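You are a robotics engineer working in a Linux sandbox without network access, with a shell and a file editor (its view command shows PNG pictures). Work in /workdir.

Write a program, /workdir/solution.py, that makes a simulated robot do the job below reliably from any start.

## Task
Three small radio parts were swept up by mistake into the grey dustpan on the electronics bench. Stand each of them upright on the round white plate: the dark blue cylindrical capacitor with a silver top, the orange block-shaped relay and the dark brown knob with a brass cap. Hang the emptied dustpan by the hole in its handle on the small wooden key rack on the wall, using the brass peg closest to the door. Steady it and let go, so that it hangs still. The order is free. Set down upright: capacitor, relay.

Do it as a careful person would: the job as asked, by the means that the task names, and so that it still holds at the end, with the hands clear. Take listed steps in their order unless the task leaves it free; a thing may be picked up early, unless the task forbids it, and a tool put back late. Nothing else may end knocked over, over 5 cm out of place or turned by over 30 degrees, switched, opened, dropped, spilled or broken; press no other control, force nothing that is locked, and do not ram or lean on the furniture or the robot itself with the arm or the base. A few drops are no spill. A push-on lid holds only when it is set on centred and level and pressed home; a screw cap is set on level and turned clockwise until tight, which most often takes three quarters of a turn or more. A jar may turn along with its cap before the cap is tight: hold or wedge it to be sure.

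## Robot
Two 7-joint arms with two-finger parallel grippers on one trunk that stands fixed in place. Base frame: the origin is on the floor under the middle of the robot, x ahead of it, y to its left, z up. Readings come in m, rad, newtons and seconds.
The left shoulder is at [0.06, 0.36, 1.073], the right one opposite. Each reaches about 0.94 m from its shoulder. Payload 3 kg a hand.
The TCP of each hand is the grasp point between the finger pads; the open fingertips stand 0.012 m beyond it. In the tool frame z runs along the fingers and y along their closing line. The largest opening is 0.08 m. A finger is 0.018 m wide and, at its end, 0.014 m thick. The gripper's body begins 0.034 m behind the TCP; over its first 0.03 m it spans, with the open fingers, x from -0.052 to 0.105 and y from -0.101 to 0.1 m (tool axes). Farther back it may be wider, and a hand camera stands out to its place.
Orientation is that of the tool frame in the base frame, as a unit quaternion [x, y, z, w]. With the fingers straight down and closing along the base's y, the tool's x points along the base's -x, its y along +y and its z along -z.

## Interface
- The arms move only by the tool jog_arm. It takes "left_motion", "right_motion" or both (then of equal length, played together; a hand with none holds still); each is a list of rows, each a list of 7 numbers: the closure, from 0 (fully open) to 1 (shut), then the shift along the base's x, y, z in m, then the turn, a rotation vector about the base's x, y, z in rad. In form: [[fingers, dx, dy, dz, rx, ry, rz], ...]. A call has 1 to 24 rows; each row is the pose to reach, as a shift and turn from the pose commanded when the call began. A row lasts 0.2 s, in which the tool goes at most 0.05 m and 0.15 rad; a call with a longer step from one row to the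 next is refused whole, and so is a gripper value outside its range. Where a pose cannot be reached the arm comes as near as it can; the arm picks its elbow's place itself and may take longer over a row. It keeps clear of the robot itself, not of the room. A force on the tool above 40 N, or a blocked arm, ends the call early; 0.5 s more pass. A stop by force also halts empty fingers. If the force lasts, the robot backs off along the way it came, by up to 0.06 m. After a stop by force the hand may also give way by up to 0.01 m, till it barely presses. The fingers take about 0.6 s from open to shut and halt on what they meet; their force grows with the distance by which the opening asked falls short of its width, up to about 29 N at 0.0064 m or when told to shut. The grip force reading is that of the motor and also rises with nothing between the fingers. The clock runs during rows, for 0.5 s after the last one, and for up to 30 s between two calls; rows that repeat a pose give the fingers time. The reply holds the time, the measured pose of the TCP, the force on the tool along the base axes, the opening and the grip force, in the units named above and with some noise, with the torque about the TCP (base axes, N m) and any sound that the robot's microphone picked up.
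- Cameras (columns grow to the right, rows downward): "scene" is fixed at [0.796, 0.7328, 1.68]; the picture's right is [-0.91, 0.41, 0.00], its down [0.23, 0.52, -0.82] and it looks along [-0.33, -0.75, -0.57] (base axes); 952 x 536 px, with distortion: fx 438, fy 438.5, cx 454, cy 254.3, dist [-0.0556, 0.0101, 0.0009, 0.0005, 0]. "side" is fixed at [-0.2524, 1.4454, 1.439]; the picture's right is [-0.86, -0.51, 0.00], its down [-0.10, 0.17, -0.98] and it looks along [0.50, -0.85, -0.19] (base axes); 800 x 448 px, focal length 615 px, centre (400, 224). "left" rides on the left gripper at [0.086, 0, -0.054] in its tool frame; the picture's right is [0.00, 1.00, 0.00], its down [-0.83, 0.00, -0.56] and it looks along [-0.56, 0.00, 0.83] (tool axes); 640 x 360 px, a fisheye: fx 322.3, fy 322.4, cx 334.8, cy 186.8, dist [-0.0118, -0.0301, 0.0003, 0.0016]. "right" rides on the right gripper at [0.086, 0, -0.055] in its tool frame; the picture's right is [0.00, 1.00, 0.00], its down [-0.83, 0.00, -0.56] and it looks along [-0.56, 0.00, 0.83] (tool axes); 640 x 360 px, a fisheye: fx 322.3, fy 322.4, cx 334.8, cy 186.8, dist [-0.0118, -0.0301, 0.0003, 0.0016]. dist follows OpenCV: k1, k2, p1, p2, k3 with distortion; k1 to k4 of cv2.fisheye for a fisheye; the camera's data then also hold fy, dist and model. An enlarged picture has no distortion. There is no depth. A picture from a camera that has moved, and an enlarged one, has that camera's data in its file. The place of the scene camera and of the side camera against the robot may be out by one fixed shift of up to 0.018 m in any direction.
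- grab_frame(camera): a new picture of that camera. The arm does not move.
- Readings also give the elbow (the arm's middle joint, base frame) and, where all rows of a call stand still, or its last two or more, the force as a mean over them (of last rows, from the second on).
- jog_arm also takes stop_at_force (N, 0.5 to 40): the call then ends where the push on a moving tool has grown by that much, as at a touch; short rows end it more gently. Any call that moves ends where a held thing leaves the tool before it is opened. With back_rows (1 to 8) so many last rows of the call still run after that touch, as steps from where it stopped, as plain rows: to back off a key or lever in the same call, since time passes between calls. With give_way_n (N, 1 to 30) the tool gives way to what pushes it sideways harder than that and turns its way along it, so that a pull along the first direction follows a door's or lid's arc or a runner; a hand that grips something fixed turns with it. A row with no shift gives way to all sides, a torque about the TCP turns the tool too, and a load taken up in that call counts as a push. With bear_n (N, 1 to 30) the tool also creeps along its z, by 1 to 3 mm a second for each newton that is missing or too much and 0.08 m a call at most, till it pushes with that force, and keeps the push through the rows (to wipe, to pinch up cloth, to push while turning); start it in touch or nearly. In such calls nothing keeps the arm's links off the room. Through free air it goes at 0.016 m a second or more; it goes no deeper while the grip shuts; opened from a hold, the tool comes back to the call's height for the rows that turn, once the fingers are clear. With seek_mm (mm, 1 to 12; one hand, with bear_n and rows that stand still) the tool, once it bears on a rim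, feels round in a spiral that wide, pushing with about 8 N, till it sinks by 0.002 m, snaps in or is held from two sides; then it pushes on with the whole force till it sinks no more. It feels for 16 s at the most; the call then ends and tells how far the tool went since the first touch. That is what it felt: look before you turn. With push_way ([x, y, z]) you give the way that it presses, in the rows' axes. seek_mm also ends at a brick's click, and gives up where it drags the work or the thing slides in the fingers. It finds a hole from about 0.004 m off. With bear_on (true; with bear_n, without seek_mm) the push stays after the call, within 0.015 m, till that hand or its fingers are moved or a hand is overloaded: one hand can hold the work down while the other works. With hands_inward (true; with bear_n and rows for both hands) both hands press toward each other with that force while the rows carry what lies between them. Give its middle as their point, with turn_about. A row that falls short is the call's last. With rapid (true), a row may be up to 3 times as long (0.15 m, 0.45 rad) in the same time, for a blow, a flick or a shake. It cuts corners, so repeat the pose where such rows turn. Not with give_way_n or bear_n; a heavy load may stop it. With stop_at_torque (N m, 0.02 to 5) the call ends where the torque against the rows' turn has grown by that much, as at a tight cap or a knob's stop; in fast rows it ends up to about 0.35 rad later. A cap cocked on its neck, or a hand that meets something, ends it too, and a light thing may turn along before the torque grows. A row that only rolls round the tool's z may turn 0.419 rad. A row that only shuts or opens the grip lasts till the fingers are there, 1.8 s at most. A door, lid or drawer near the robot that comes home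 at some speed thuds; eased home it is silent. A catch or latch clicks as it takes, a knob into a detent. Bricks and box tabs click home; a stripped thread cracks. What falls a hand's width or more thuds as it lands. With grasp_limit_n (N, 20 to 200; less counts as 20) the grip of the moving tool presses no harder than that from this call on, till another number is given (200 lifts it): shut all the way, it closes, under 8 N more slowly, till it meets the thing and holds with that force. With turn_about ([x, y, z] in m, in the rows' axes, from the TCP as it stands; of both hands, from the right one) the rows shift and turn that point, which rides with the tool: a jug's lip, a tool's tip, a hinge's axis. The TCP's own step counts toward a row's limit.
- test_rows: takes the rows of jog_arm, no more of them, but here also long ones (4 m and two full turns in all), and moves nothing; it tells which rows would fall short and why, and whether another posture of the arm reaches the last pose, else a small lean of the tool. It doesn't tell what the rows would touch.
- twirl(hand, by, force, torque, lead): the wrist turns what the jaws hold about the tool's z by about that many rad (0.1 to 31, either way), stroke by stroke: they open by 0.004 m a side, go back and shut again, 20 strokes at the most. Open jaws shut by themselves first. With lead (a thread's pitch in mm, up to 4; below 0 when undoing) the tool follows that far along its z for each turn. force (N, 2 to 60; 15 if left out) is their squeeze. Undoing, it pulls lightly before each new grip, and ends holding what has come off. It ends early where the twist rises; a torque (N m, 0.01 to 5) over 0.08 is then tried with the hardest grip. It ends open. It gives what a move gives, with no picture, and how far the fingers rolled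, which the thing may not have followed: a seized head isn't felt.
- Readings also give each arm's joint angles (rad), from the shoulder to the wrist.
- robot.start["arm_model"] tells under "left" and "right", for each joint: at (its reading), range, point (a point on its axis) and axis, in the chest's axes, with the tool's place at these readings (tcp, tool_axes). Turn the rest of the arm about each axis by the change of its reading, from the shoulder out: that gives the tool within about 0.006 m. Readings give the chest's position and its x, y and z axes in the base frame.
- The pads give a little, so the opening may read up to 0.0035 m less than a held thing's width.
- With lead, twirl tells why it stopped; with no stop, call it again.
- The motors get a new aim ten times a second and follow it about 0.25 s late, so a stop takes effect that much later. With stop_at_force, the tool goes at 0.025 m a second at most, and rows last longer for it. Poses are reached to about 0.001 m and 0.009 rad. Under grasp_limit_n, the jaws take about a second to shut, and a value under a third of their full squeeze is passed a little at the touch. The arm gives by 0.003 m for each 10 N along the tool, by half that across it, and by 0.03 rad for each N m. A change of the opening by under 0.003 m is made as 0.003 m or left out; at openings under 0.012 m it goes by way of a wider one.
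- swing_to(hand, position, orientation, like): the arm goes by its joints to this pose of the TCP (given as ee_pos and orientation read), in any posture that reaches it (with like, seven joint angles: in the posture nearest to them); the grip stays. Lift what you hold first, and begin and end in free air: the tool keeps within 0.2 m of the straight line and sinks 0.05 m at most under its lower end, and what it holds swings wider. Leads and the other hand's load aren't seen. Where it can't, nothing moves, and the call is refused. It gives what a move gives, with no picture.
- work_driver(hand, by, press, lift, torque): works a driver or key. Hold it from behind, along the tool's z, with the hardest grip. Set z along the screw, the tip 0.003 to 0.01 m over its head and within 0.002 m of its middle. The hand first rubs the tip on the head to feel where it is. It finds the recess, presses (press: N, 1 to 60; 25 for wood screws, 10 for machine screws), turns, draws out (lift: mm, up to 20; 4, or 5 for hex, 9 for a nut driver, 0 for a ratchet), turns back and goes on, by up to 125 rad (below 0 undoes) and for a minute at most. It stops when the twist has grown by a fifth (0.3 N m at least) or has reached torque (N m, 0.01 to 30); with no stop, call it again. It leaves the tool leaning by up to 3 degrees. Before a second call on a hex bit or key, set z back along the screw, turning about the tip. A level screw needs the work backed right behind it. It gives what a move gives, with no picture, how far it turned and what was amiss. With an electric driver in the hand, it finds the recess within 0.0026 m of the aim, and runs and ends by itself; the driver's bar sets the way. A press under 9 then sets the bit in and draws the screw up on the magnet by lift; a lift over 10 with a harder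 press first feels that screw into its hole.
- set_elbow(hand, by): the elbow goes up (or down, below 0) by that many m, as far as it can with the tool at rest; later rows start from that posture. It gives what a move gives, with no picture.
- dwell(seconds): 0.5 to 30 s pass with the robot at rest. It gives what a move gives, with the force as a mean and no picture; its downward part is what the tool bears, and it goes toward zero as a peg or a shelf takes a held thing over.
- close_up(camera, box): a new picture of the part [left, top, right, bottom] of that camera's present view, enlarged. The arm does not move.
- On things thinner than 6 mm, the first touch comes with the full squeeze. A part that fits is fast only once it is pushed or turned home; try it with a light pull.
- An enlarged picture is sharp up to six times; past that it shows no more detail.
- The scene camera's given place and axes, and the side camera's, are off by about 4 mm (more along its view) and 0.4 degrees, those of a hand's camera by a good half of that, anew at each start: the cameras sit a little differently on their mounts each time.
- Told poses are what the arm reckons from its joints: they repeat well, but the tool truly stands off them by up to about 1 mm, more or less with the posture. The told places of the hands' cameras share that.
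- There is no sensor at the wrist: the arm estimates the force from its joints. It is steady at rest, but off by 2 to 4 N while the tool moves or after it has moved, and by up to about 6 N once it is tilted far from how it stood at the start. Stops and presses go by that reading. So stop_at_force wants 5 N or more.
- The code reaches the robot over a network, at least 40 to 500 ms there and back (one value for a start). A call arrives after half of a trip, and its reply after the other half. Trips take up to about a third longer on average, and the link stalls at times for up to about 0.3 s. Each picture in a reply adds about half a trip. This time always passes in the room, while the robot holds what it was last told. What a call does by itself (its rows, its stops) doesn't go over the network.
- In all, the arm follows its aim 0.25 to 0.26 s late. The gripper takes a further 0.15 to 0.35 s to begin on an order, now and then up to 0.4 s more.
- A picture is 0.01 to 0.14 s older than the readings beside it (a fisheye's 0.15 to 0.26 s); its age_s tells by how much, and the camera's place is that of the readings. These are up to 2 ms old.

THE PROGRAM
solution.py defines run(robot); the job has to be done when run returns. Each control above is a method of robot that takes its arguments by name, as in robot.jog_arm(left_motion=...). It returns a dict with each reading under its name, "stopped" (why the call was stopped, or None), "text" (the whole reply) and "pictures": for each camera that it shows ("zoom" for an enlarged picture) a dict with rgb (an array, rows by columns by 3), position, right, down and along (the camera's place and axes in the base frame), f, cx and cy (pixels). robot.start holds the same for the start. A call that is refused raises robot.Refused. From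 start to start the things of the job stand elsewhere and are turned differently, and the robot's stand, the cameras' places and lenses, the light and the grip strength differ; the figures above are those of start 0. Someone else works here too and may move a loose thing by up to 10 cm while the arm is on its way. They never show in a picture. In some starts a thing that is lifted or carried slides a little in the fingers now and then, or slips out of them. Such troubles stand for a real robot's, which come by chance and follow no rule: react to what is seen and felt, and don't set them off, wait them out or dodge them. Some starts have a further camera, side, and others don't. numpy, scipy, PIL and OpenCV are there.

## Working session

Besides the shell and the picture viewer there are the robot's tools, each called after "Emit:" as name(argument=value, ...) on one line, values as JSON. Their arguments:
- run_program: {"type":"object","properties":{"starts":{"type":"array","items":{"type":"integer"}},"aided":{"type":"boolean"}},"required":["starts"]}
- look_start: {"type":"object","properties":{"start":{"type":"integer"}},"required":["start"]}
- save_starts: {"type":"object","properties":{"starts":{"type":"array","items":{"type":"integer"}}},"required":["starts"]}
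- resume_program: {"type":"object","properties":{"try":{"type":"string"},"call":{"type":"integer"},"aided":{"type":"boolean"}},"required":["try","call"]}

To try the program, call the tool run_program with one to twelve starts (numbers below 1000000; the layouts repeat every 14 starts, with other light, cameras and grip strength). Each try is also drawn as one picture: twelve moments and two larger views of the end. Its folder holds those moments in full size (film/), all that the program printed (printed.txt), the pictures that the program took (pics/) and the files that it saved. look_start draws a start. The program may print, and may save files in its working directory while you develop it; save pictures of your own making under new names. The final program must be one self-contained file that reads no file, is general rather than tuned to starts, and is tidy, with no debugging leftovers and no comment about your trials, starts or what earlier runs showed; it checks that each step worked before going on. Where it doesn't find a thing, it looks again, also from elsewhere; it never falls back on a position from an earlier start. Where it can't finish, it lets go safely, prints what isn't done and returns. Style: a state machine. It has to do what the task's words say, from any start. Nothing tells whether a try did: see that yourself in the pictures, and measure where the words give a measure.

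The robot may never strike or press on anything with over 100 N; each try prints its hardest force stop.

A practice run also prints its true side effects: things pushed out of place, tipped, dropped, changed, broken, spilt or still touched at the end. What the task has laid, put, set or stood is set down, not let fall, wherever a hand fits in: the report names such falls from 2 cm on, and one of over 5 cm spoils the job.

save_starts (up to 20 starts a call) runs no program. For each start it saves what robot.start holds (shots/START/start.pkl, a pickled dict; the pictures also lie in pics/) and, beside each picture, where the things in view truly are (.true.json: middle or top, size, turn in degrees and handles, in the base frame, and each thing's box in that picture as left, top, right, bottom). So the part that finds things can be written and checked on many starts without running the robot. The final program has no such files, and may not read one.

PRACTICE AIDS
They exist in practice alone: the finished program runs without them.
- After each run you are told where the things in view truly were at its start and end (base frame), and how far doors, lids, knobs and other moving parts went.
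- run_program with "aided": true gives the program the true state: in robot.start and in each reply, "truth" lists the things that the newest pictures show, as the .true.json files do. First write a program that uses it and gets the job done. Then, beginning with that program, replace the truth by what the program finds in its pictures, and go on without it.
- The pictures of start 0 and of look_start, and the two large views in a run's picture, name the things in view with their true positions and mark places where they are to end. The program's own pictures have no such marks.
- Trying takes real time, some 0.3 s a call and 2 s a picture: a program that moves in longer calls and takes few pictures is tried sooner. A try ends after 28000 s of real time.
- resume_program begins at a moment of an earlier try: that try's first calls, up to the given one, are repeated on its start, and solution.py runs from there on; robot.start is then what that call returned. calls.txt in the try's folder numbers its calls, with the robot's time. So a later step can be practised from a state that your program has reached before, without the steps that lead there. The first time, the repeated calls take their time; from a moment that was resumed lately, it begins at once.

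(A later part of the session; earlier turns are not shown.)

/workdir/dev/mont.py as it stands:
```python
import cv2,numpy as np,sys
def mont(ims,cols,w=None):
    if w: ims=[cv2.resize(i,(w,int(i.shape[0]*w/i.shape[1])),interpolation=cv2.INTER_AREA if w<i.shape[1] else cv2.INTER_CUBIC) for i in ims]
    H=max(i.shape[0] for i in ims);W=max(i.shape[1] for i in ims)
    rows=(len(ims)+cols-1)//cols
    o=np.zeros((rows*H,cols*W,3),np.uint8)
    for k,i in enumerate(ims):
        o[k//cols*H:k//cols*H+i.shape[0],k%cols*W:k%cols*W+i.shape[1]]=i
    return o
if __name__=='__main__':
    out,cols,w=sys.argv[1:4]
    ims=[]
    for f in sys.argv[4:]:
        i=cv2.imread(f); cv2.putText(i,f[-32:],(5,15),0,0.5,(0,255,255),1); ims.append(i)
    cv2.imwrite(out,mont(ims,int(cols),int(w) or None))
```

Emit:
run_program(starts=[42,43,44,45,74,47], aided=true)

```text
start 42: the program ran to its end; ended at 265 s after 115 calls; force stops 0; side effects: none; picture: runs/020_start42/film.png
truly, at the start (base frame, m): capacitor middle [0.516, 0.262, 0.876], turned 135.0 degrees; side plate middle [0.668, 0.025, 0.87], turned 37.0 degrees; relay middle [0.6, 0.345, 0.876], turned 135.0 degrees; spare knob middle [0.544, 0.318, 0.872], turned 135.0 degrees; dustpan middle [0.518, 0.263, 0.892], turned 45.0 degrees; right key peg top [0.675, -0.264, 1.333], turned -135.0 degrees
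truly, at the end (base frame, m): capacitor middle [0.708, 0.014, 0.879], turned 157.0 degrees; side plate middle [0.667, 0.026, 0.87], turned 37.0 degrees; relay middle [0.641, 0.054, 0.877], turned 136.0 degrees; spare knob middle [0.649, -0.01, 0.874], turned 158.0 degrees; dustpan middle [0.669, -0.259, 1.17], turned 133.0 degrees; right key peg top [0.675, -0.264, 1.333], turned -135.0 degrees; supply switch middle [0.763, 0.277, 0.893], turned to -0.0 degrees (shut 0.0, open 50.0); test fan rotor middle [0.826, 0.234, 1.041], turned to -0.0 degrees (shut 0.0, open 360.0); supply voltage dial middle [0.815, 0.323, 0.915], turned to 0.0 degrees (shut 0.0, open 120.0)
truly, parts that move: test fan rotor turns from 0 (shut) to 360 (open) degrees: -0 at the start, -0 to -0 on the way, -0 at the end; supply switch turns from 0 (shut) to 50 (open) degrees: -0 at the start, -0 to -0 on the way, -0 at the end; supply voltage dial turns from 0 (shut) to 120 (open) degrees: 0 at the start, 0 to 0 on the way, 0 at the end; oscilloscope switch turns from 0 (shut) to 50 (open) degrees: -0 at the start, -0 to -0 on the way, -0 at the end; oscilloscope gain dial turns from 0 (shut) to 120 (open) degrees: 0 at the start, 0 to 0 on the way, 0 at the end; oscilloscope source dial turns from 0 (shut) to 90 (open) degrees: 0 at the start, 0 to 0 on the way, 0 at the end
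Done.

start 43: the program ran to its end; ended at 272 s after 133 calls; force stops 0; side effects: none; picture: runs/020_start43/film.png
truly, at the start (base frame, m): capacitor middle [0.481, 0.297, 0.876], turned 135.0 degrees; side plate middle [0.617, 0.074, 0.87], turned -141.0 degrees; relay middle [0.565, 0.381, 0.876], turned 135.0 degrees; spare knob middle [0.509, 0.354, 0.872], turned 135.0 degrees; dustpan middle [0.482, 0.299, 0.892], turned 45.0 degrees; right key peg top [0.639, -0.229, 1.333], turned -135.0 degrees
truly, at the end (base frame, m): capacitor middle [0.656, 0.063, 0.879], turned 135.0 degrees; side plate middle [0.617, 0.074, 0.87], turned -141.0 degrees; relay middle [0.589, 0.102, 0.877], turned -134.0 degrees; spare knob middle [0.596, 0.039, 0.874], turned 158.0 degrees; dustpan middle [0.635, -0.223, 1.17], turned 132.0 degrees; right key peg top [0.639, -0.229, 1.333], turned -135.0 degrees; supply switch middle [0.728, 0.312, 0.893], turned to -0.0 degrees (shut 0.0, open 50.0); test fan rotor middle [0.791, 0.27, 1.041], turned to -0.0 degrees (shut 0.0, open 360.0); supply voltage dial middle [0.78, 0.358, 0.915], turned to 0.0 degrees (shut 0.0, open 120.0)
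truly, parts that move: test fan rotor turns from 0 (shut) to 360 (open) degrees: -0 at the start, -0 to -0 on the way, -0 at the end; supply switch turns from 0 (shut) to 50 (open) degrees: -0 at the start, -0 to -0 on the way, -0 at the end; supply voltage dial turns from 0 (shut) to 120 (open) degrees: 0 at the start, 0 to 0 on the way, 0 at the end; oscilloscope switch turns from 0 (shut) to 50 (open) degrees: -0 at the start, -0 to -0 on the way, -0 at the end; oscilloscope gain dial turns from 0 (shut) to 120 (open) degrees: 0 at the start, 0 to 0 on the way, 0 at the end; oscilloscope source dial turns from 0 (shut) to 90 (open) degrees: 0 at the start, 0 to 0 on the way, 0 at the end; electronics bench right cable door turns from 0 (shut) to 100 (open) degrees: 0 at the start, 0 to 0 on the way, 0 at the end
pick: the fingers missed the relay
Done.

start 44: the program ran to its end; ended at 243 s after 115 calls; force stops 0; side effects: none; picture: runs/020_start44/film.png
truly, at the start (base frame, m): capacitor middle [0.516, 0.262, 0.876], turned 135.0 degrees; side plate middle [0.682, 0.01, 0.87], turned -139.0 degrees; relay middle [0.6, 0.345, 0.876], turned 135.0 degrees; spare knob middle [0.544, 0.318, 0.872], turned 135.0 degrees; dustpan middle [0.518, 0.263, 0.892], turned 45.0 degrees; right key peg top [0.675, -0.264, 1.333], turned -135.0 degrees
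truly, at the end (base frame, m): capacitor middle [0.72, 0.0, 0.879], turned 135.0 degrees; side plate middle [0.68, 0.011, 0.87], turned -138.0 degrees; relay middle [0.651, 0.04, 0.877], turned 136.0 degrees; spare knob middle [0.661, -0.025, 0.874], turned -171.0 degrees; dustpan middle [0.67, -0.258, 1.17], turned 133.0 degrees; right key peg top [0.675, -0.264, 1.333], turned -135.0 degrees; supply switch middle [0.763, 0.276, 0.893], turned to -0.0 degrees (shut 0.0, open 50.0); test fan rotor middle [0.826, 0.234, 1.041], turned to -0.0 degrees (shut 0.0, open 360.0); supply voltage dial middle [0.815, 0.323, 0.915], turned to 0.0 degrees (shut 0.0, open 120.0)
truly, parts that move: test fan rotor turns from 0 (shut) to 360 (open) degrees: -0 at the start, -0 to -0 on the way, -0 at the end; supply switch turns from 0 (shut) to 50 (open) degrees: -0 at the start, -0 to -0 on the way, -0 at the end; supply voltage dial turns from 0 (shut) to 120 (open) degrees: 0 at the start, 0 to 0 on the way, 0 at the end; oscilloscope switch turns from 0 (shut) to 50 (open) degrees: -0 at the start, -0 to -0 on the way, -0 at the end; oscilloscope gain dial turns from 0 (shut) to 120 (open) degrees: 0 at the start, 0 to 0 on the way, 0 at the end; oscilloscope source dial turns from 0 (shut) to 90 (open) degrees: 0 at the start, 0 to 0 on the way, 0 at the end
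Done.

start 45: the program ran to its end; ended at 833 s after 337 calls; force stops 0; side effects: none; picture: runs/020_start45/film.png
truly, at the start (base frame, m): capacitor middle [0.551, 0.297, 0.876], turned 135.0 degrees; side plate middle [0.735, 0.034, 0.87], turned 133.0 degrees; relay middle [0.635, 0.381, 0.876], turned 135.0 degrees; spare knob middle [0.58, 0.354, 0.872], turned 135.0 degrees; dustpan middle [0.553, 0.299, 0.892], turned 45.0 degrees; right key peg top [0.71, -0.229, 1.333], turned -135.0 degrees
truly, at the end (base frame, m): capacitor middle [0.743, 0.069, 0.879], turned 134.0 degrees; side plate middle [0.733, 0.033, 0.87], turned 132.0 degrees; relay middle [0.694, 0.021, 0.877], turned 164.0 degrees; spare knob middle [0.77, 0.011, 0.874], turned 158.0 degrees; dustpan middle [0.705, -0.222, 1.17], turned 131.0 degrees; right key peg top [0.71, -0.229, 1.333], turned -135.0 degrees; supply switch middle [0.798, 0.312, 0.893], turned to -0.0 degrees (shut 0.0, open 50.0); test fan rotor middle [0.862, 0.27, 1.041], turned to -0.0 degrees (shut 0.0, open 360.0); supply voltage dial middle [0.851, 0.358, 0.915], turned to 0.0 degrees (shut 0.0, open 120.0)
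truly, parts that move: test fan rotor turns from 0 (shut) to 360 (open) degrees: -0 at the start, -0 to -0 on the way, -0 at the end; supply switch turns from 0 (shut) to 50 (open) degrees: -0 at the start, -0 to -0 on the way, -0 at the end; supply voltage dial turns from 0 (shut) to 120 (open) degrees: 0 at the start, 0 to 0 on the way, 0 at the end; oscilloscope switch turns from 0 (shut) to 50 (open) degrees: -0 at the start, -0 to -0 on the way, -0 at the end; oscilloscope gain dial turns from 0 (shut) to 120 (open) degrees: 0 at the start, 0 to 0 on the way, 0 at the end; oscilloscope source dial turns from 0 (shut) to 90 (open) degrees: 0 at the start, 0 to 0 on the way, 0 at the end
inspect: the knob isn't where it seemed to be
inspect: the knob isn't where it seemed to be
inspect: the knob isn't where it seemed to be
inspect: the knob isn't where it seemed to be
inspect: the knob isn't where it seemed to be
inspect: the knob isn't where it seemed to be
inspect: the knob isn't where it seemed to be
inspect: the knob isn't where it seemed to be
inspect: the knob isn't where it seemed to be
inspect: the knob isn't where it seemed to be
inspect: the knob isn't where it seemed to be
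inspect: the knob isn't where it seemed to be
inspect: the knob isn't where it seemed to be
Done.

start 74: the program ran to its end; ended at 278 s after 123 calls; force stops 0; side effects: none; picture: runs/020_start74/film.png
truly, at the start (base frame, m): capacitor middle [0.55, -0.08, 0.876], turned 90.0 degrees; side plate middle [0.499, -0.339, 0.87], turned -99.0 degrees; relay middle [0.669, -0.08, 0.876], turned 90.0 degrees; spare knob middle [0.61, -0.06, 0.872], turned 90.0 degrees; dustpan middle [0.552, -0.08, 0.892], turned 0.0 degrees; right key peg top [0.29, -0.564, 1.333], turned -180.0 degrees
truly, at the end (base frame, m): capacitor middle [0.479, -0.373, 0.879], turned 60.0 degrees; side plate middle [0.499, -0.339, 0.87], turned -99.0 degrees; relay middle [0.461, -0.328, 0.877], turned 90.0 degrees; spare knob middle [0.509, -0.3, 0.874], turned 112.0 degrees; dustpan middle [0.291, -0.556, 1.17], turned 86.0 degrees; right key peg top [0.29, -0.564, 1.333], turned -180.0 degrees; supply switch middle [0.735, -0.244, 0.893], turned to -0.0 degrees (shut 0.0, open 50.0); test fan rotor middle [0.75, -0.319, 1.041], turned to -0.0 degrees (shut 0.0, open 360.0); supply voltage dial middle [0.805, -0.248, 0.915], turned to 0.0 degrees (shut 0.0, open 120.0)
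truly, parts that move: test fan rotor turns from 0 (shut) to 360 (open) degrees: -0 at the start, -0 to -0 on the way, -0 at the end; supply switch turns from 0 (shut) to 50 (open) degrees: -0 at the start, -0 to -0 on the way, -0 at the end; supply voltage dial turns from 0 (shut) to 120 (open) degrees: 0 at the start, 0 to 0 on the way, 0 at the end; oscilloscope switch turns from 0 (shut) to 50 (open) degrees: -0 at the start, -0 to -0 on the way, -0 at the end; oscilloscope gain dial turns from 0 (shut) to 120 (open) degrees: 0 at the start, 0 to 0 on the way, 0 at the end; oscilloscope source dial turns from 0 (shut) to 90 (open) degrees: 0 at the start, 0 to 0 on the way, 0 at the end
Done.

start 47: the program ran to its end; ended at 236 s after 112 calls; force stops 0; side effects: none; picture: runs/020_start47/film.png
truly, at the start (base frame, m): capacitor middle [0.481, 0.155, 0.876], turned 135.0 degrees; side plate middle [0.634, -0.09, 0.87], turned -134.0 degrees; relay middle [0.565, 0.239, 0.876], turned 135.0 degrees; spare knob middle [0.509, 0.212, 0.872], turned 135.0 degrees; dustpan middle [0.482, 0.157, 0.892], turned 45.0 degrees; right key peg top [0.639, -0.371, 1.333], turned -135.0 degrees
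truly, at the end (base frame, m): capacitor middle [0.673, -0.1, 0.879], turned 136.0 degrees; side plate middle [0.632, -0.088, 0.87], turned -134.0 degrees; relay middle [0.604, -0.061, 0.877], turned 136.0 degrees; spare knob middle [0.614, -0.126, 0.874], turned 99.0 degrees; dustpan middle [0.633, -0.364, 1.17], turned 133.0 degrees; right key peg top [0.639, -0.371, 1.333], turned -135.0 degrees; supply switch middle [0.728, 0.17, 0.893], turned to -0.0 degrees (shut 0.0, open 50.0); test fan rotor middle [0.791, 0.128, 1.041], turned to -0.0 degrees (shut 0.0, open 360.0); supply voltage dial middle [0.78, 0.217, 0.915], turned to 0.0 degrees (shut 0.0, open 120.0)
truly, parts that move: test fan rotor turns from 0 (shut) to 360 (open) degrees: -0 at the start, -0 to -0 on the way, -0 at the end; supply switch turns from 0 (shut) to 50 (open) degrees: -0 at the start, -0 to -0 on the way, -0 at the end; supply voltage dial turns from 0 (shut) to 120 (open) degrees: 0 at the start, 0 to 0 on the way, 0 at the end; oscilloscope switch turns from 0 (shut) to 50 (open) degrees: -0 at the start, -0 to -0 on the way, -0 at the end; oscilloscope gain dial turns from 0 (shut) to 120 (open) degrees: 0 at the start, 0 to 0 on the way, 0 at the end; oscilloscope source dial turns from 0 (shut) to 90 (open) degrees: 0 at the start, 0 to 0 on the way, 0 at the end
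Done.
```

```bash
cd /workdir && cat dev/story.py dev/pics.py; grep -v "way \|pic \|untwist" runs/020_start45/log.txt | cut -c1-170 | sed -n 1,150p
```

```text
import sys,re,numpy as np
# compact story of a run: positions in the pan frame (mm)
r=sys.argv[1]; L=open('/workdir/runs/'+r.replace('_','_start')+'/log.txt').read().split('\n')
import pickle; P=pickle.load(open('/workdir/runs/'+r.replace('_','_start')+'/out.pkl','rb')); T=next(p['truth'] for p in P if 'dustpan' in p['truth'])['dustpan']
a=np.radians(T['yaw']); B=np.array([[np.cos(a),-np.sin(a)],[np.sin(a),np.cos(a)]]); o=np.array(T['centre'][:2])-0.043*B[:,0]
num=lambda s:[float(x) for x in re.findall(r'-?\d+\.?\d*(?:e-?\d+)?',s)]
loc=lambda v:'(%.0f,%.0f,%.0f)'%(*((np.array(v[:2])-o)@B*1e3),(v[2]-0.86)*1e3)
out=[];pic=0;mv={}
def flush():
    for k,v in mv.items(): out.append(v)
    mv.clear()
for l in L:
    s=l.strip()
    if s.startswith('pic '): pic=int(s[4:])
    elif s.startswith('moved'): v=num(s); n=s.split('[')[0].split()[-1][:3]; mv[n]=f'{n}>{loc(v)}t{v[4]:.0f}'
    elif s.startswith('read'): flush(); v=num(s.split(']',1)[1]); out.append(f"#{pic}:{s.split()[1][:3]}{loc(v)}t{v[3]:.0f},{v[4]},{v[5]}")
    elif s.startswith('grip'): flush(); v=num(s.replace('float64','')); out.append(f'\n  GRIP y{v[0]:.0f} o{v[1]*1e3:.0f} l{v[2]:.0f} p{v[4]:.0f}')
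    elif s.startswith('width'): out.append('w%.0f'%(num(s)[0]*1e3))
    elif s.startswith('touch'): flush(); out.append('touch%.0f'%num(s)[2])
    elif s.startswith('dragged'): out.append('DRAG%.0fN'%num(s)[5])
    elif s.startswith('DROP'): mv.clear(); out.append('\n'+re.sub(r' +',' ',s))
    elif s.startswith('TROUBLE'): flush(); out.append(f'!#{pic} '+s[-22:] if 'left the tool' not in s else '!SLIP')
    elif s.startswith('STOP') and 'as muc' not in s and 'left the tool' not in s: out.append(s)
flush(); print(' '.join(out))
import pickle,sys,cv2,numpy as np
sys.path.insert(0,'/workdir/dev')
from mont import mont
cols,w=int(sys.argv[1]),int(sys.argv[2])
ims=[]
for a in sys.argv[3:]:
    r,ns=a.split(':'); d=pickle.load(open('/workdir/runs/'+r.replace('_','_start')+'/out.pkl','rb'))
    for n in ns.split(','):
        p=d[int(n)]; i=np.ascontiguousarray(p['rgb'][...,::-1]); cv2.putText(i,f"{r}:{n} {p['state']}",(5,20),0,0.7,(0,255,255),2); ims.append(i)
if any(i.shape[0]==360 for i in ims): ims=[i if i.shape[0]==360 else cv2.copyMakeBorder(cv2.resize(i,(360,360),interpolation=cv2.INTER_AREA),0,0,140,140,0) for i in ims]
cv2.imwrite('/workdir/view/a.png',mont(ims,cols,w))
calibrate left [-1.325 -0.973 -0.874] 0.84
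calibrate right [-0.112  1.223  1.449] 0.85
STATE find_bench None 0.0 2 call 0
   bench 0.98
STATE survey None 0.0 2 call 0
   plate, pan 1.0 0.81
   plate, pan 1.0 0.85
   spot relay [0.636 0.378 0.875] 0.3
   spot knob [0.577 0.35  0.875] 0.28
   spot capacitor [0.548 0.297 0.875] 0.22
   check relay [ 1. -3. -1.] 4 knob [-3. -4.  3.] 0 capacitor [-3.  0. -1.] 0
STATE inspect relay 13.4 3 call 6
   spot relay [0.638 0.38  0.875] 0.5
   read relay [1] [0.638 0.381 0.874] 8 0.76 0.29
   check relay [ 3. -0. -2.] 4 knob [-3. -4.  3.] 0 capacitor [-3.  0. -1.] 0
STATE pick relay 16.7 4 call 8
   grip -3 (np.float64(0.04653408618083679), 0, np.float64(-172.23887858886206)) 2 8
   still there 0.72
   width 0.028
      moved relay [0.635, 0.38, 0.938] 134.0 4
STATE carry relay 32.8 4 call 14
      moved relay [0.641, 0.28, 0.938] 135.0 4
      moved relay [0.695, 0.021, 0.921] 166.0 4
   plate again [0.309 1.482 0.   ] 0.76
STATE set_down relay 40.4 4 call 17
      moved relay [0.696, 0.02, 0.902] 166.0 5
      moved relay [0.696, 0.021, 0.887] 166.0 5
      moved relay [0.697, 0.02, 0.878] 165.0 5
   STOP call 20 stopped in row 13 (left hand): the force on the tool changed by as muc
   touch [ 0.505 -0.177 -2.781] [0.1 1.  0.5] stopped in row 13 (left hand): the force on the tool changed by as much as was asked; the commanded pose now lies on the row
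      moved side plate [0.732, 0.034, 0.87] 132.0 0
      moved relay [0.693, 0.021, 0.877] 165.0 0
STATE inspect relay 53.4 4 call 23
   spot relay [0.705 0.025 0.879] 0.47
   read relay [1] [0.694 0.02  0.877] 0 0.87 0.59
   check knob [-3. -4.  3.] 0 capacitor [-3.  0. -1.] 0 relay [ 1. -1. -0.] 0
STATE inspect knob 57.0 5 call 25
   spot knob [0.575 0.356 0.875] 0.39
   read knob [1] [0.582 0.353 0.871] 0 0.97 0.24
   check knob [ 2. -1. -1.] 0 capacitor [-3.  0. -1.] 0 relay [ 1. -1. -0.] 0
STATE pick knob 61.8 6 call 27
   grip -23 (np.float64(0.04140232681667345), 0, np.float64(-197.3467357912516)) 2 8
   still there 0.89
   width 0.0164
      moved spare knob [0.58, 0.353, 0.932] 135.0 1
STATE carry knob 77.0 6 call 33
      moved spare knob [0.641, 0.279, 0.932] 158.0 1
      moved spare knob [0.769, 0.012, 0.913] 159.0 1
   plate again [-2.574  1.544  0.   ] 0.62
STATE set_down knob 84.0 7 call 36
      moved spare knob [0.769, 0.012, 0.896] 159.0 1
      moved spare knob [0.769, 0.012, 0.879] 159.0 1
      moved spare knob [0.769, 0.012, 0.874] 159.0 1
   STOP call 39 stopped in row 9 (left hand): the force on the tool changed by as much
   touch [0.259 0.16  1.   ] [0.9 1.4 1.5] stopped in row 9 (left hand): the force on the tool changed by as much as was asked; the commanded pose now lies on the row's l
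STATE inspect knob 95.9 7 call 42
TROUBLE the knob isn't where it seemed to be
STATE back_off knob 95.9 10 call 42
STATE survey knob 102.2 10 call 44
   plate, pan 0.74 0.92
   plate, pan 0.74 0.84
   spot relay [0.696 0.015 0.875] 0.52
   spot knob [0.755 0.027 0.875] 0.24
   spot capacitor [0.549 0.299 0.875] 0.31
   check capacitor [-3.  0. -1.] 0 relay [ 0. -1. -0.] 0 knob [-15.  16.   1.] 0
STATE inspect knob 115.6 12 call 50
   spot knob [0.749 0.011 0.875] 0.16
   read knob [1] [0.76  0.01  0.876] 110 0.52 0.0
   spot knob [0.75  0.012 0.876] 0.09
   read knob [2] [0.765 0.01  0.876] 110 0.51 0.1
   spot knob [0.751 0.018 0.876] 0.04
   read knob [3] [0.762 0.01  0.876] 110 0.48 0.07
   spot knob [0.75  0.016 0.876] 0.07
   read knob [4] [0.763 0.013 0.876] 110 0.46 0.02
TROUBLE the knob isn't where it seemed to be
STATE back_off knob 133.6 16 call 58
STATE survey knob 136.4 16 call 59
   plate, pan 0.99 0.8
   plate, pan 0.99 0.86
   spot relay [0.698 0.014 0.875] 0.5
   spot knob [0.675 0.028 0.875] 0.12
   spot capacitor [0.549 0.299 0.875] 0.21
   check capacitor [-3.  0. -1.] 0 relay [ 0. -1. -0.] 0 knob [-95.  17.   1.] 0
STATE inspect knob 147.9 17 call 64
   spot knob [0.675 0.026 0.875] 0.15
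   read knob [1] [0.686 0.02  0.873] 180 0.55 0.04
   spot knob [0.628 0.012 0.873] 0.12
   read knob [2] [0.623 0.01  0.872] 102 0.21 0.01
   spot knob [0.675 0.014 0.872] 0.07
   read knob [3] [0.69  0.021 0.867] 175 0.4 0.01
   spot knob [0.712 0.011 0.867] 0.04
   read knob [4] [0.704 0.017 0.876] 110 0.38 0.04
TROUBLE the knob isn't where it seemed to be
STATE back_off knob 178.0 21 call 74
STATE survey knob 182.3 21 call 76
   plate, pan 0.76 0.86
   plate, pan 0.76 0.84
   spot relay [0.698 0.014 0.875] 0.5
   spot knob [0.69  0.04  0.875] 0.07
   spot capacitor [0.549 0.301 0.875] 0.32
   check capacitor [-3.  0. -1.] 0 relay [ 0. -1. -0.] 0 knob [-80.  29.   1.] 0
STATE inspect knob 197.9 24 call 83
   spot knob [0.644 0.082 0.875] 0.03
   read knob [1] [0.635 0.082 0.89 ] 110 0.22 0.01
   spot knob [0.639 0.08  0.89 ] 0.02
TROUBLE the knob isn't where it seemed to be
STATE back_off knob 209.0 26 call 87
STATE survey knob 211.2 26 call 88
   plate, pan 1.0 0.8
   plate, pan 1.0 0.87
   spot relay [0.698 0.014 0.875] 0.5
   spot knob [0.678 0.008 0.875] 0.05
   spot capacitor [0.549 0.296 0.875] 0.21
   check capacitor [-3.  0. -1.] 0 relay [ 0. -1. -0.] 0 knob [-92.  -3.   1.] 0
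STATE inspect knob 220.8 26 call 93
   spot knob [0.712 0.01  0.875] 0.2
   read knob [1] [0.698 0.014 0.876] 110 0.51 0.05
   spot knob [0.752 0.004 0.876] 0.18
   read knob [2] [0.768 0.009 0.874] 0 0.77 0.36
   check capacitor [-3.  0. -1.] 0 relay [ 0. -1. -0.] 0 knob [-2. -2.  0.] 0
STATE inspect capacitor 231.5 28 call 97
   spot capacitor [0.55  0.299 0.875] 0.4
   read capacitor [1] [0.553 0.297 0.876] 0 0.9 0.63
   check capacitor [ 2. -0. -0.] 0 relay [ 0. -1. -0.] 0 knob [-2. -2.  0.] 0
STATE pick capacitor 236.1 28 call 99
   grip -1 (np.float64(0.03499948395929517), 0, np.float64(-155.68526905942514)) 2 8
      moved capacitor [0.482, 0.333, 0.876] 133.0 0
   still there 0.07
STATE survey capacitor 245.4 29 call 103
   plate, pan 0.99 0.8
   plate, pan 0.99 0.86
   spot relay [0.698 0.014 0.875] 0.5
   spot knob [0.678 0.008 0.875] 0.06
   spot capacitor [0.485 0.334 0.875] 0.11
   check relay [ 0. -1. -0.] 0 knob [-92.  -3.   1.] 0 capacitor [ 3.  1. -1.] 0
STATE inspect knob 257.4 30 call 109
   spot knob [0.712 0.01  0.875] 0.19
   read knob [1] [0.698 0.015 0.876] 110 0.51 0.06
   spot knob [0.752 0.003 0.876] 0.18
   read knob [2] [0.771 0.01  0.874] 0 0.77 0.32
   check relay [ 0. -1. -0.] 0 knob [ 1. -1.  0.] 0 capacitor [ 3.  1. -1.] 0
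STATE inspect capacitor 268.5 31 call 113
   spot capacitor [0.483 0.338 0.875] 0.35
   read capacitor [1] [0.484 0.333 0.876] 0 0.91 0.67
   check relay [ 0. -1. -0.] 0 knob [ 1. -1.  0.] 0 capacitor [ 2. -0. -0.] 0
STATE pick capacitor 273.5 32 call 115
   grip -1 (np.float64(0.02599915018531421), 20, np.float64(71.83282664244508)) 3 8
   still there 0.75
   width 0.018
      moved capacitor [0.496, 0.346, 0.937] 133.0 1
```

```bash
cd /workdir && grep -v "way \|untwist" runs/020_start43/log.txt | cut -c1-170 | sed -n 1,60p
```

```text
calibrate left [ 1.147 -0.217  0.534] 0.88
   pic 0
calibrate right [1.181 1.916 1.143] 0.87
   pic 1
STATE find_bench None 0.0 1 call 0
   pic 2
   pic 3
   bench 0.99
STATE survey None 0.0 2 call 0
   pic 4
   pic 5
   plate, pan 1.0 0.8
   pic 6
   plate, pan 1.0 0.85
   spot relay [0.562 0.379 0.875] 0.33
   spot knob [0.505 0.351 0.875] 0.32
   spot capacitor [0.478 0.299 0.875] 0.19
   check relay [-3. -2. -1.] 4 knob [-4. -3.  3.] 0 capacitor [-3.  2. -1.] 0
STATE inspect relay 12.5 3 call 6
   pic 7
   spot relay [0.568 0.379 0.875] 0.5
   read relay [1] [0.565 0.381 0.874] 10 0.73 0.0
   pic 8
   spot relay [0.567 0.379 0.874] 0.51
   read relay [2] [0.565 0.381 0.875] 4 0.89 0.55
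   check relay [-0. -0. -1.] 4 knob [-4. -3.  3.] 0 capacitor [-3.  2. -1.] 0
STATE pick relay 20.7 4 call 10
   grip 0 (np.float64(0.04388282261709663), 0, np.float64(-161.82800533375612)) 2 8
   pic 9
   still there 0.79
      moved relay [0.482, 0.419, 0.875] 136.0 0
   width 0.0
TROUBLE the fingers missed the relay
STATE back_off relay 40.5 5 call 17
STATE survey relay 44.0 5 call 19
   pic 10
   plate, pan 1.0 0.78
   pic 11
   plate, pan 1.0 0.83
   spot relay [0.483 0.419 0.875] 0.52
   spot knob [0.505 0.351 0.875] 0.31
   spot capacitor [0.478 0.299 0.875] 0.18
   check knob [-4. -3.  3.] 0 capacitor [-3.  2. -1.] 0 relay [ 1. -0.  0.] 0
STATE inspect relay 56.4 6 call 26
   pic 12
   spot relay [0.487 0.417 0.875] 0.51
   read relay [1] [0.483 0.419 0.874] 0 0.86 0.42
   check knob [-4. -3.  3.] 0 capacitor [-3.  2. -1.] 0 relay [ 1. -0. -1.] 0
STATE pick relay 58.6 7 call 28
   grip -87 (np.float64(0.035800000000000005), 0, np.float64(-130.02584207126608)) 2 8
   pic 13
   still there 0.87
   width 0.0194
      moved relay [0.482, 0.419, 0.937] 139.0 1
STATE carry relay 70.3 7 call 34
      moved relay [0.526, 0.35, 0.936] -178.0 1
      moved relay [0.57, 0.279, 0.937] -134.0 1
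      moved relay [0.589, 0.102, 0.916] -135.0 0
   pic 14
   plate again [-0.181 -0.021  0.   ] 0.65
```

```bash
cd /workdir && cut -c1-170 runs/020_start45/log.txt | sed -n 50,125p; grep -v "way \|pic \|untwist\|plate, pan" runs/020_start45/log.txt | cut -c1-120 | sed -n '135,400p' | grep "STATE\|read\|TROUBLE" | head -100
```

```text
STATE inspect relay 53.4 4 call 23
   way left 2 42 4 2 0.012 [ 0.673  0.44  -0.063  1.776 -0.393  0.791  1.319]
   pic 10
   spot relay [0.705 0.025 0.879] 0.47
   read relay [1] [0.694 0.02  0.877] 0 0.87 0.59
   check knob [-3. -4.  3.] 0 capacitor [-3.  0. -1.] 0 relay [ 1. -1. -0.] 0
STATE inspect knob 57.0 5 call 25
   way left 0 30 4 1 0.012 [ 0.125  0.009 -0.123  2.348  0.002  0.784 -0.605]
   pic 11
   spot knob [0.575 0.356 0.875] 0.39
   read knob [1] [0.582 0.353 0.871] 0 0.97 0.24
   check knob [ 2. -1. -1.] 0 capacitor [-3.  0. -1.] 0 relay [ 1. -1. -0.] 0
STATE pick knob 61.8 6 call 27
   way left 0 1 4 1 0.012 [ 0.149  0.104 -0.136  2.301  0.021  0.737  0.384]
   grip -23 (np.float64(0.04140232681667345), 0, np.float64(-197.3467357912516)) 2 8
   pic 12
   still there 0.89
   width 0.0164
      moved spare knob [0.58, 0.353, 0.932] 135.0 1
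STATE carry knob 77.0 6 call 33
   way left 0 4 0 1 0.008 [ 0.242  0.277 -0.109  2.058  0.041  0.809  0.899]
      moved spare knob [0.641, 0.279, 0.932] 158.0 1
   way left 0 8 4 1 0.008 [ 0.469  1.014 -0.025  0.869  0.023  1.259  1.239]
      moved spare knob [0.769, 0.012, 0.913] 159.0 1
   pic 13
   plate again [-2.574  1.544  0.   ] 0.62
STATE set_down knob 84.0 7 call 36
      moved spare knob [0.769, 0.012, 0.896] 159.0 1
      moved spare knob [0.769, 0.012, 0.879] 159.0 1
      moved spare knob [0.769, 0.012, 0.874] 159.0 1
   STOP call 39 stopped in row 9 (left hand): the force on the tool changed by as much
   touch [0.259 0.16  1.   ] [0.9 1.4 1.5] stopped in row 9 (left hand): the force on the tool changed by as much as was asked; the commanded pose now lies on the row's l
STATE inspect knob 95.9 7 call 42
TROUBLE the knob isn't where it seemed to be
STATE back_off knob 95.9 10 call 42
STATE survey knob 102.2 10 call 44
   way right 0 3 4 1 0.025 [ 0.352 -0.691 -0.046  1.756 -0.034  2.076  0.3  ]
   way left 1 6 10 2 0.009 [ 0.368 -0.511 -0.186  2.502 -0.098  1.058 -0.011]
   pic 14
   plate, pan 0.74 0.92
   way left 0 6 10 1 0.012 [ 0.238  0.118 -0.353  1.776 -0.011  1.511 -0.198]
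   pic 15
   plate, pan 0.74 0.84
   spot relay [0.696 0.015 0.875] 0.52
   spot knob [0.755 0.027 0.875] 0.24
   spot capacitor [0.549 0.299 0.875] 0.31
   check capacitor [-3.  0. -1.] 0 relay [ 0. -1. -0.] 0 knob [-15.  16.   1.] 0
   untwist [-0.051  0.107 -0.048  1.784 -0.044  1.504 -0.179] [ 0.059  0.108 -0.164  1.785 -0.033  1.501 -0.187]
STATE inspect knob 115.6 12 call 50
   way left 5 42 4 2 0.012 [ 0.458  0.468  0.038  1.791 -0.282  0.579  0.621]
   pic 16
   spot knob [0.749 0.011 0.875] 0.16
   read knob [1] [0.76  0.01  0.876] 110 0.52 0.0
   way left 3 42 4 1 0.012 [ 0.227  0.985  0.453  0.944 -0.39   1.285 -1.048]
   pic 17
   spot knob [0.75  0.012 0.876] 0.09
   read knob [2] [0.765 0.01  0.876] 110 0.51 0.1
   way left 16 42 4 1 0.012 [ 0.279  0.999  0.365  0.89  -0.317  1.297 -0.558]
   pic 18
   spot knob [0.751 0.018 0.876] 0.04
   read knob [3] [0.762 0.01  0.876] 110 0.48 0.07
   way left 20 42 4 1 0.011 [ 0.12   0.513  0.357  1.772 -0.2    0.548 -0.048]
   pic 19
   spot knob [0.75  0.016 0.876] 0.07
   read knob [4] [0.763 0.013 0.876] 110 0.46 0.02
TROUBLE the knob isn't where it seemed to be
STATE back_off knob 133.6 16 call 58
STATE survey knob 136.4 16 call 59
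   way right 0 3 4 1 0.025 [ 0.352 -0.691 -0.046  1.756 -0.034  2.076  0.3  ]
   way left 0 6 10 2 0.012 [-0.055  0.066  0.23   1.729  0.27   1.552  0.933]
   pic 20
   plate, pan 0.99 0.8
   way left 0 6 10 1 0.012 [-0.023 -0.439  0.046  2.448  0.078  1.061 -0.622]
   pic 21
   plate, pan 0.99 0.86
   spot relay [0.698 0.014 0.875] 0.5
STATE carry capacitor 296.5 33 call 125
STATE set_down capacitor 304.6 35 call 128
STATE inspect capacitor 317.0 35 call 134
   read capacitor [1] [0.744 0.069 0.878] 0 0.92 0.66
STATE survey None 319.5 35 call 136
STATE inspect knob 332.2 36 call 141
   read knob [1] [0.702 0.019 0.876] 110 0.51 0.01
   read knob [2] [0.766 0.009 0.873] 180 0.46 0.01
   read knob [3] [0.703 0.022 0.876] 110 0.36 0.03
   read knob [4] [0.765 0.008 0.872] 112 0.42 0.03
TROUBLE the knob isn't where it seemed to be
STATE back_off knob 352.5 41 call 149
STATE survey knob 357.0 41 call 151
STATE inspect knob 388.5 43 call 161
   read knob [1] [0.505 0.418 0.87 ] 110 0.17 0.03
   read knob [2] [0.507 0.427 0.872] 102 0.16 0.01
   read knob [3] [0.505 0.431 0.875] 101 0.22 0.03
TROUBLE the knob isn't where it seemed to be
STATE back_off knob 425.9 46 call 173
STATE survey knob 428.1 46 call 174
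STATE inspect knob 437.7 47 call 179
   read knob [1] [0.472 0.382 0.87 ] 110 0.19 0.05
   read knob [2] [0.472 0.384 0.87 ] 110 0.16 0.03
TROUBLE the knob isn't where it seemed to be
STATE back_off knob 454.1 48 call 186
STATE survey knob 456.2 48 call 187
STATE inspect knob 476.5 50 call 194
TROUBLE the knob isn't where it seemed to be
STATE back_off knob 480.0 50 call 196
STATE survey knob 482.2 50 call 197
STATE inspect knob 493.2 51 call 202
   read knob [1] [0.435 0.372 0.87 ] 110 0.19 0.0
TROUBLE the knob isn't where it seemed to be
STATE back_off knob 502.2 51 call 206
STATE survey knob 504.3 51 call 207
STATE inspect knob 522.7 52 call 214
TROUBLE the knob isn't where it seemed to be
STATE back_off knob 527.7 52 call 216
STATE survey knob 529.8 52 call 217
STATE inspect knob 539.3 53 call 222
TROUBLE the knob isn't where it seemed to be
STATE back_off knob 543.0 54 call 224
STATE survey knob 545.1 54 call 225
STATE inspect knob 567.2 58 call 234
   read knob [1] [0.474 0.388 0.87 ] 110 0.17 0.03
   read knob [2] [0.478 0.393 0.87 ] 110 0.16 0.03
   read knob [3] [0.514 0.427 0.87 ] 110 0.18 0.02
   read knob [4] [0.541 0.456 0.87 ] 110 0.05 0.0
TROUBLE the knob isn't where it seemed to be
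STATE back_off knob 594.0 62 call 244
STATE survey knob 597.3 62 call 245
STATE inspect knob 621.7 66 call 255
   read knob [1] [0.518 0.431 0.87 ] 110 0.19 0.05
   read knob [2] [0.514 0.432 0.873] 116 0.19 0.02
   read knob [3] [0.514 0.425 0.87 ] 110 0.2 0.01
   read knob [4] [0.517 0.428 0.87 ] 110 0.2 0.02
TROUBLE the knob isn't where it seemed to be
STATE back_off knob 658.9 71 call 267
STATE survey knob 662.2 71 call 268
STATE survey None 692.6 75 call 279
STATE inspect knob 709.4 75 call 286
   read knob [1] [0.772 0.011 0.874] 0 0.95 0.39
STATE survey None 713.6 76 call 288
STATE find_peg None 725.5 77 call 293
STATE pick_pan None 742.6 80 call 301
STATE carry_pan None 770.5 81 call 311
STATE aim None 785.4 82 call 315
STATE thread None 789.4 83 call 318
STATE let_go None 801.5 85 call 323
STATE survey None 814.1 85 call 331
```

```bash
cd /workdir && python dev/pics.py 3 520 020_45:13,14,15,16,17,18,19,20,21
```

```text
(no output)
```

View /workdir/view/a.png

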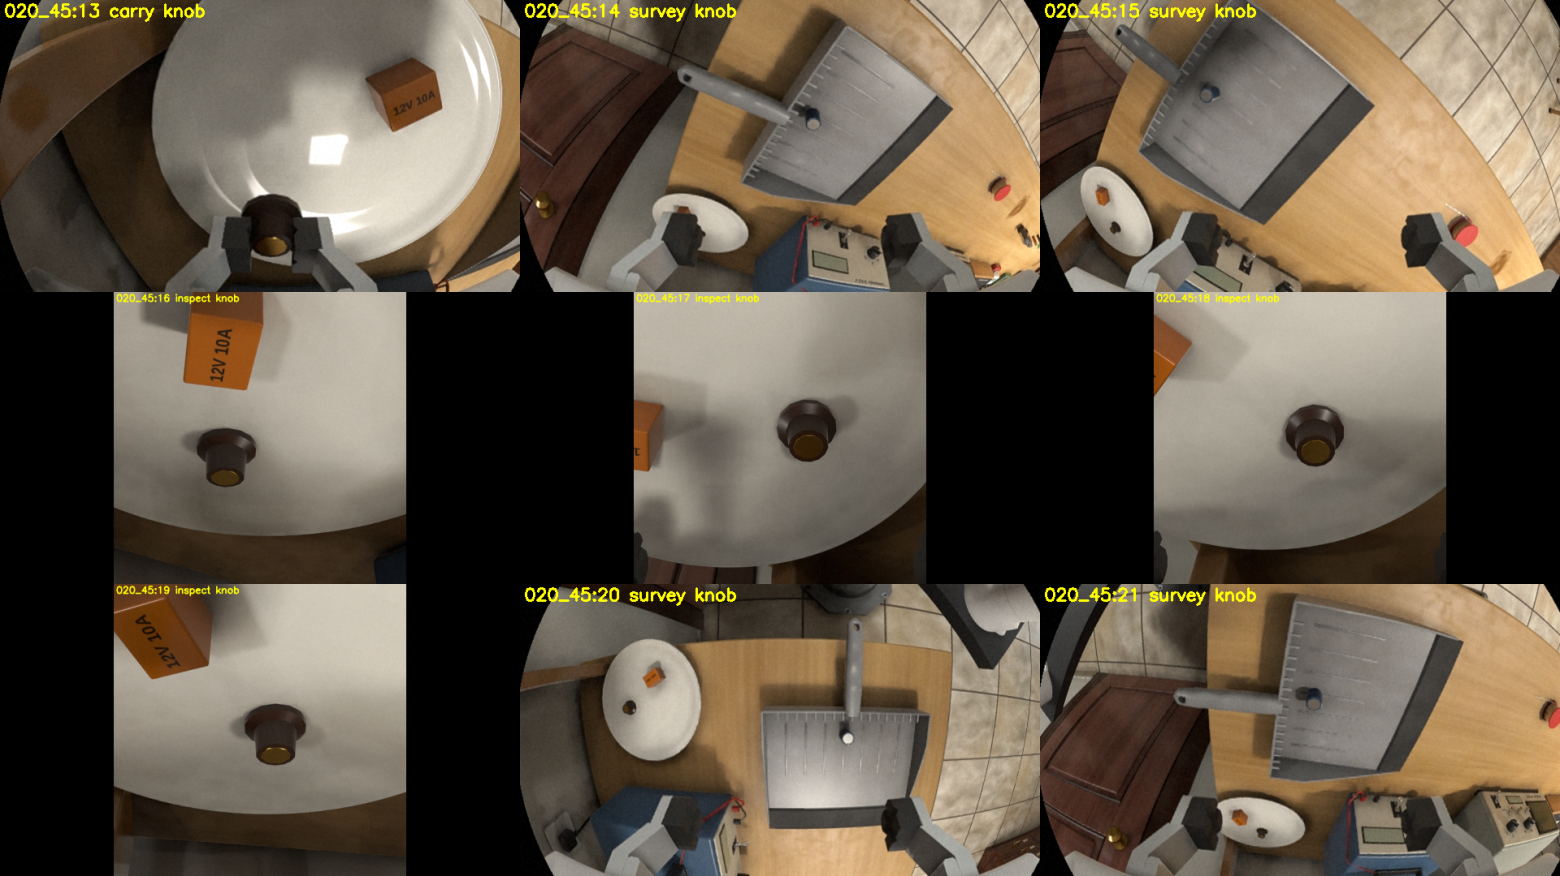

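```bash
cd /workdir && cat dev/data.py; ls dev; ls shots | head -50 | tr '\n' ' '; sed -n 38,46p runs/020_start45/calls.txt | cut -c1-250
```

```text
import pickle,glob,json,sys,time,os
sys.path.insert(0,'/workdir/dev')
from mont import mont
HANDS=("left","right")
log=keep=check=peg_error=lambda *a:None
for f in sorted(glob.glob('/workdir/src/*.py')): exec(compile(open(f).read(),f,'exec'))
np.set_printoptions(precision=3,suppress=True,linewidth=200)
def true_bench(T):
    yaw=T['right key peg']['yaw']+180; B=turn(Z,round(yaw/45)*45)
    return Pose(np.array(T['right key peg']['top'])*[1,1,0]+B@[0.11,0.674,0],B)
def true_pan(T):
    B=turn(Z,T['dustpan']['yaw']); return Pose(np.array(T['dustpan']['centre']),B).shifted(-0.043*B[:,0]).at_height(BENCH_Z)
def shot(s):
    d=pickle.load(open(f'/workdir/shots/{s}/start.pkl','rb')); th={}
    for f in glob.glob(f'/workdir/shots/{s}/pics/*.true.json'):
        for t in json.load(open(f))['things']: th[t['name']]=t
    return d,th
def run_data(r): return pickle.load(open(f'/workdir/runs/{r}/out.pkl','rb'))
def err(a,b): 
    e=b.inverse()*a; return np.round([e.p[0]*1e3,e.p[1]*1e3,heading(e.R[:,0])],1)
def bgr(p): return np.ascontiguousarray(p['rgb'][...,::-1])
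def dots(im,v,P,col=(0,255,0),r=1):
    for q in v.pixels(P): cv2.circle(im,(int(q[0]*8),int(q[1]*8)),int(r*8),col,-1,cv2.LINE_AA,3)
def draw(im,v,outline,pose,col=(0,255,0),r=1): dots(im,v,pose(outline(pose.local(v.eye.p))[0]),col,r)
def label(im,t): cv2.putText(im,t,(5,22),0,0.7,(0,255,255),2); return im
def show(ims,cols,w=None): cv2.imwrite('/workdir/view/a.png',mont(ims,cols,w))
R6=['005_start0']+[f'006_start{s}' for s in (1,2,3,4,5,6,7,8,9,10,12,13)]
R9=[f'009_start{s}' for s in (1,2,11,12,15,19)]
def tool_of(d,h): return Pose(d[h+'_ee_pos'],Rotation.from_quat(d[h+'_orientation']).as_matrix())
_c=pickle.load(open('/tmp/calib.pkl','rb')) if os.path.exists('/tmp/calib.pkl') else {}
def calib(s,h):
    if (s,h) not in _c:
        d,T=shot(s); p=d['pictures'][h]; _c[s,h]=(colour_cast(p),mount_offset(View(p),tool_of(d,h))[0]); pickle.dump(_c,open('/tmp/calib.pkl','wb'))
    return _c[s,h]
def cview(r,p,h=None):
    s=int(r.split('start')[1]); h=h or ('right' if s%14==4 else 'left'); w,e=calib(s,h)
    v=View(p,w); v.eye.p+=p['tool'][1]@e; return v
def pics(r): return pickle.load(open('/workdir/runs/'+r.replace('_','_start')+'/out.pkl','rb'))
def pview(p):
    v=View(p,p['cast']); t=Pose(*p['tool']); v.eye=v.eye.shifted(t.R@p['offset']); v.hide(placed(t,finger_boxes(p['width']))); return v
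class Mock:
    """kinematic stand-in for planning tests"""
    class Refused(Exception): pass
    def __init__(s,d): s.start=d; s.r=dict(d); s.arms={h:Arm(d['arm_model'][h],Pose(d['chest position'],np.array(d['chest axes']).T)) for h in HANDS}; s.n=0
    def put(s,h,q):
        t=s.arms[h].forward(q)[0]; s.r.update({h+'_joint angles':q,h+'_ee_pos':t.p,h+'_orientation':Rotation.from_matrix(t.R).as_quat()})
    def jog_arm(s,**k):
        s.n+=1
        for h in HANDS:
            if h+'_motion' in k:
                q=np.array(s.r[h+'_joint angles']); t0=s.arms[h].forward(q)[0]
                for row in k[h+'_motion']:
                    q2=s.arms[h].solve(t0.stepped(np.array(row[1:])),q); q=q if q2 is None else q2
                s.put(h,q); s.r[h+'_gripper_width']=0.08*(1-row[0]); s.r['time_s']+=0.2*len(k[h+'_motion'])+0.5
        s.r['stopped']=None; return dict(s.r)
    def swing_to(s,hand,position,orientation,like): s.put(hand,np.array(like)); return dict(s.r)
def mock_job(s):
    d,T=shot(s); Hand.calibrate=lambda *a:None; m=Mock(d); j=Job(m); j.find_bench()
    j.pan=true_pan(T); j.plate=Pose(T['side plate']['centre']).at_height(PLATE_RIM_Z)
    j.rig.obstacles.update(pan=placed(j.pan,PAN_BOXES),plate=placed(j.plate,PLATE_BOXES))
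    for n,k in (('relay',RELAY),('spare knob',KNOB),('capacitor',CAPACITOR)): j.note(k,Pose(T[n]['centre'],turn(Z,T[n]['yaw'])))
    return j,T
build.sh
col.py
data.py
drops.py
ed.py
exp1.py
exp2.py
exp3.py
head.py
lib0.py
margins.py
mont.py
multi.py
panfaults.py
pics.py
proto.py
reach.py
room.py
show.py
story.py
t1.py
t10.py
t11.py
t12.py
t13.py
t14.py
t15.py
t16.py
t17.py
t18.py
t19.py
t2.py
t20.py
t21.py
t22.py
t23.py
t3.py
t4.py
t5.py
t6.py
t7.py
t8.py
t9.py
tri.py
tt.py
undefined.py
wrap.py
0 1 10 11 12 13 14 15 16 17 18 19 2 3 4 5 6 7 8 9 38 87.6 s jog_arm
39 90.1 s jog_arm
40 92.2 s jog_arm
41 93.8 s jog_arm
42 95.9 s jog_arm
43 100.7 s dwell
44 102.2 s jog_arm
45 103.3 s jog_arm
46 110.4 s jog_arm
```

Emit:
save_starts(starts=[45])

```text
shots/45: start.pkl, pics/000_scene.true.json, pics/000_right.true.json, pics/000_left.true.json, pics/000_side.true.json
```

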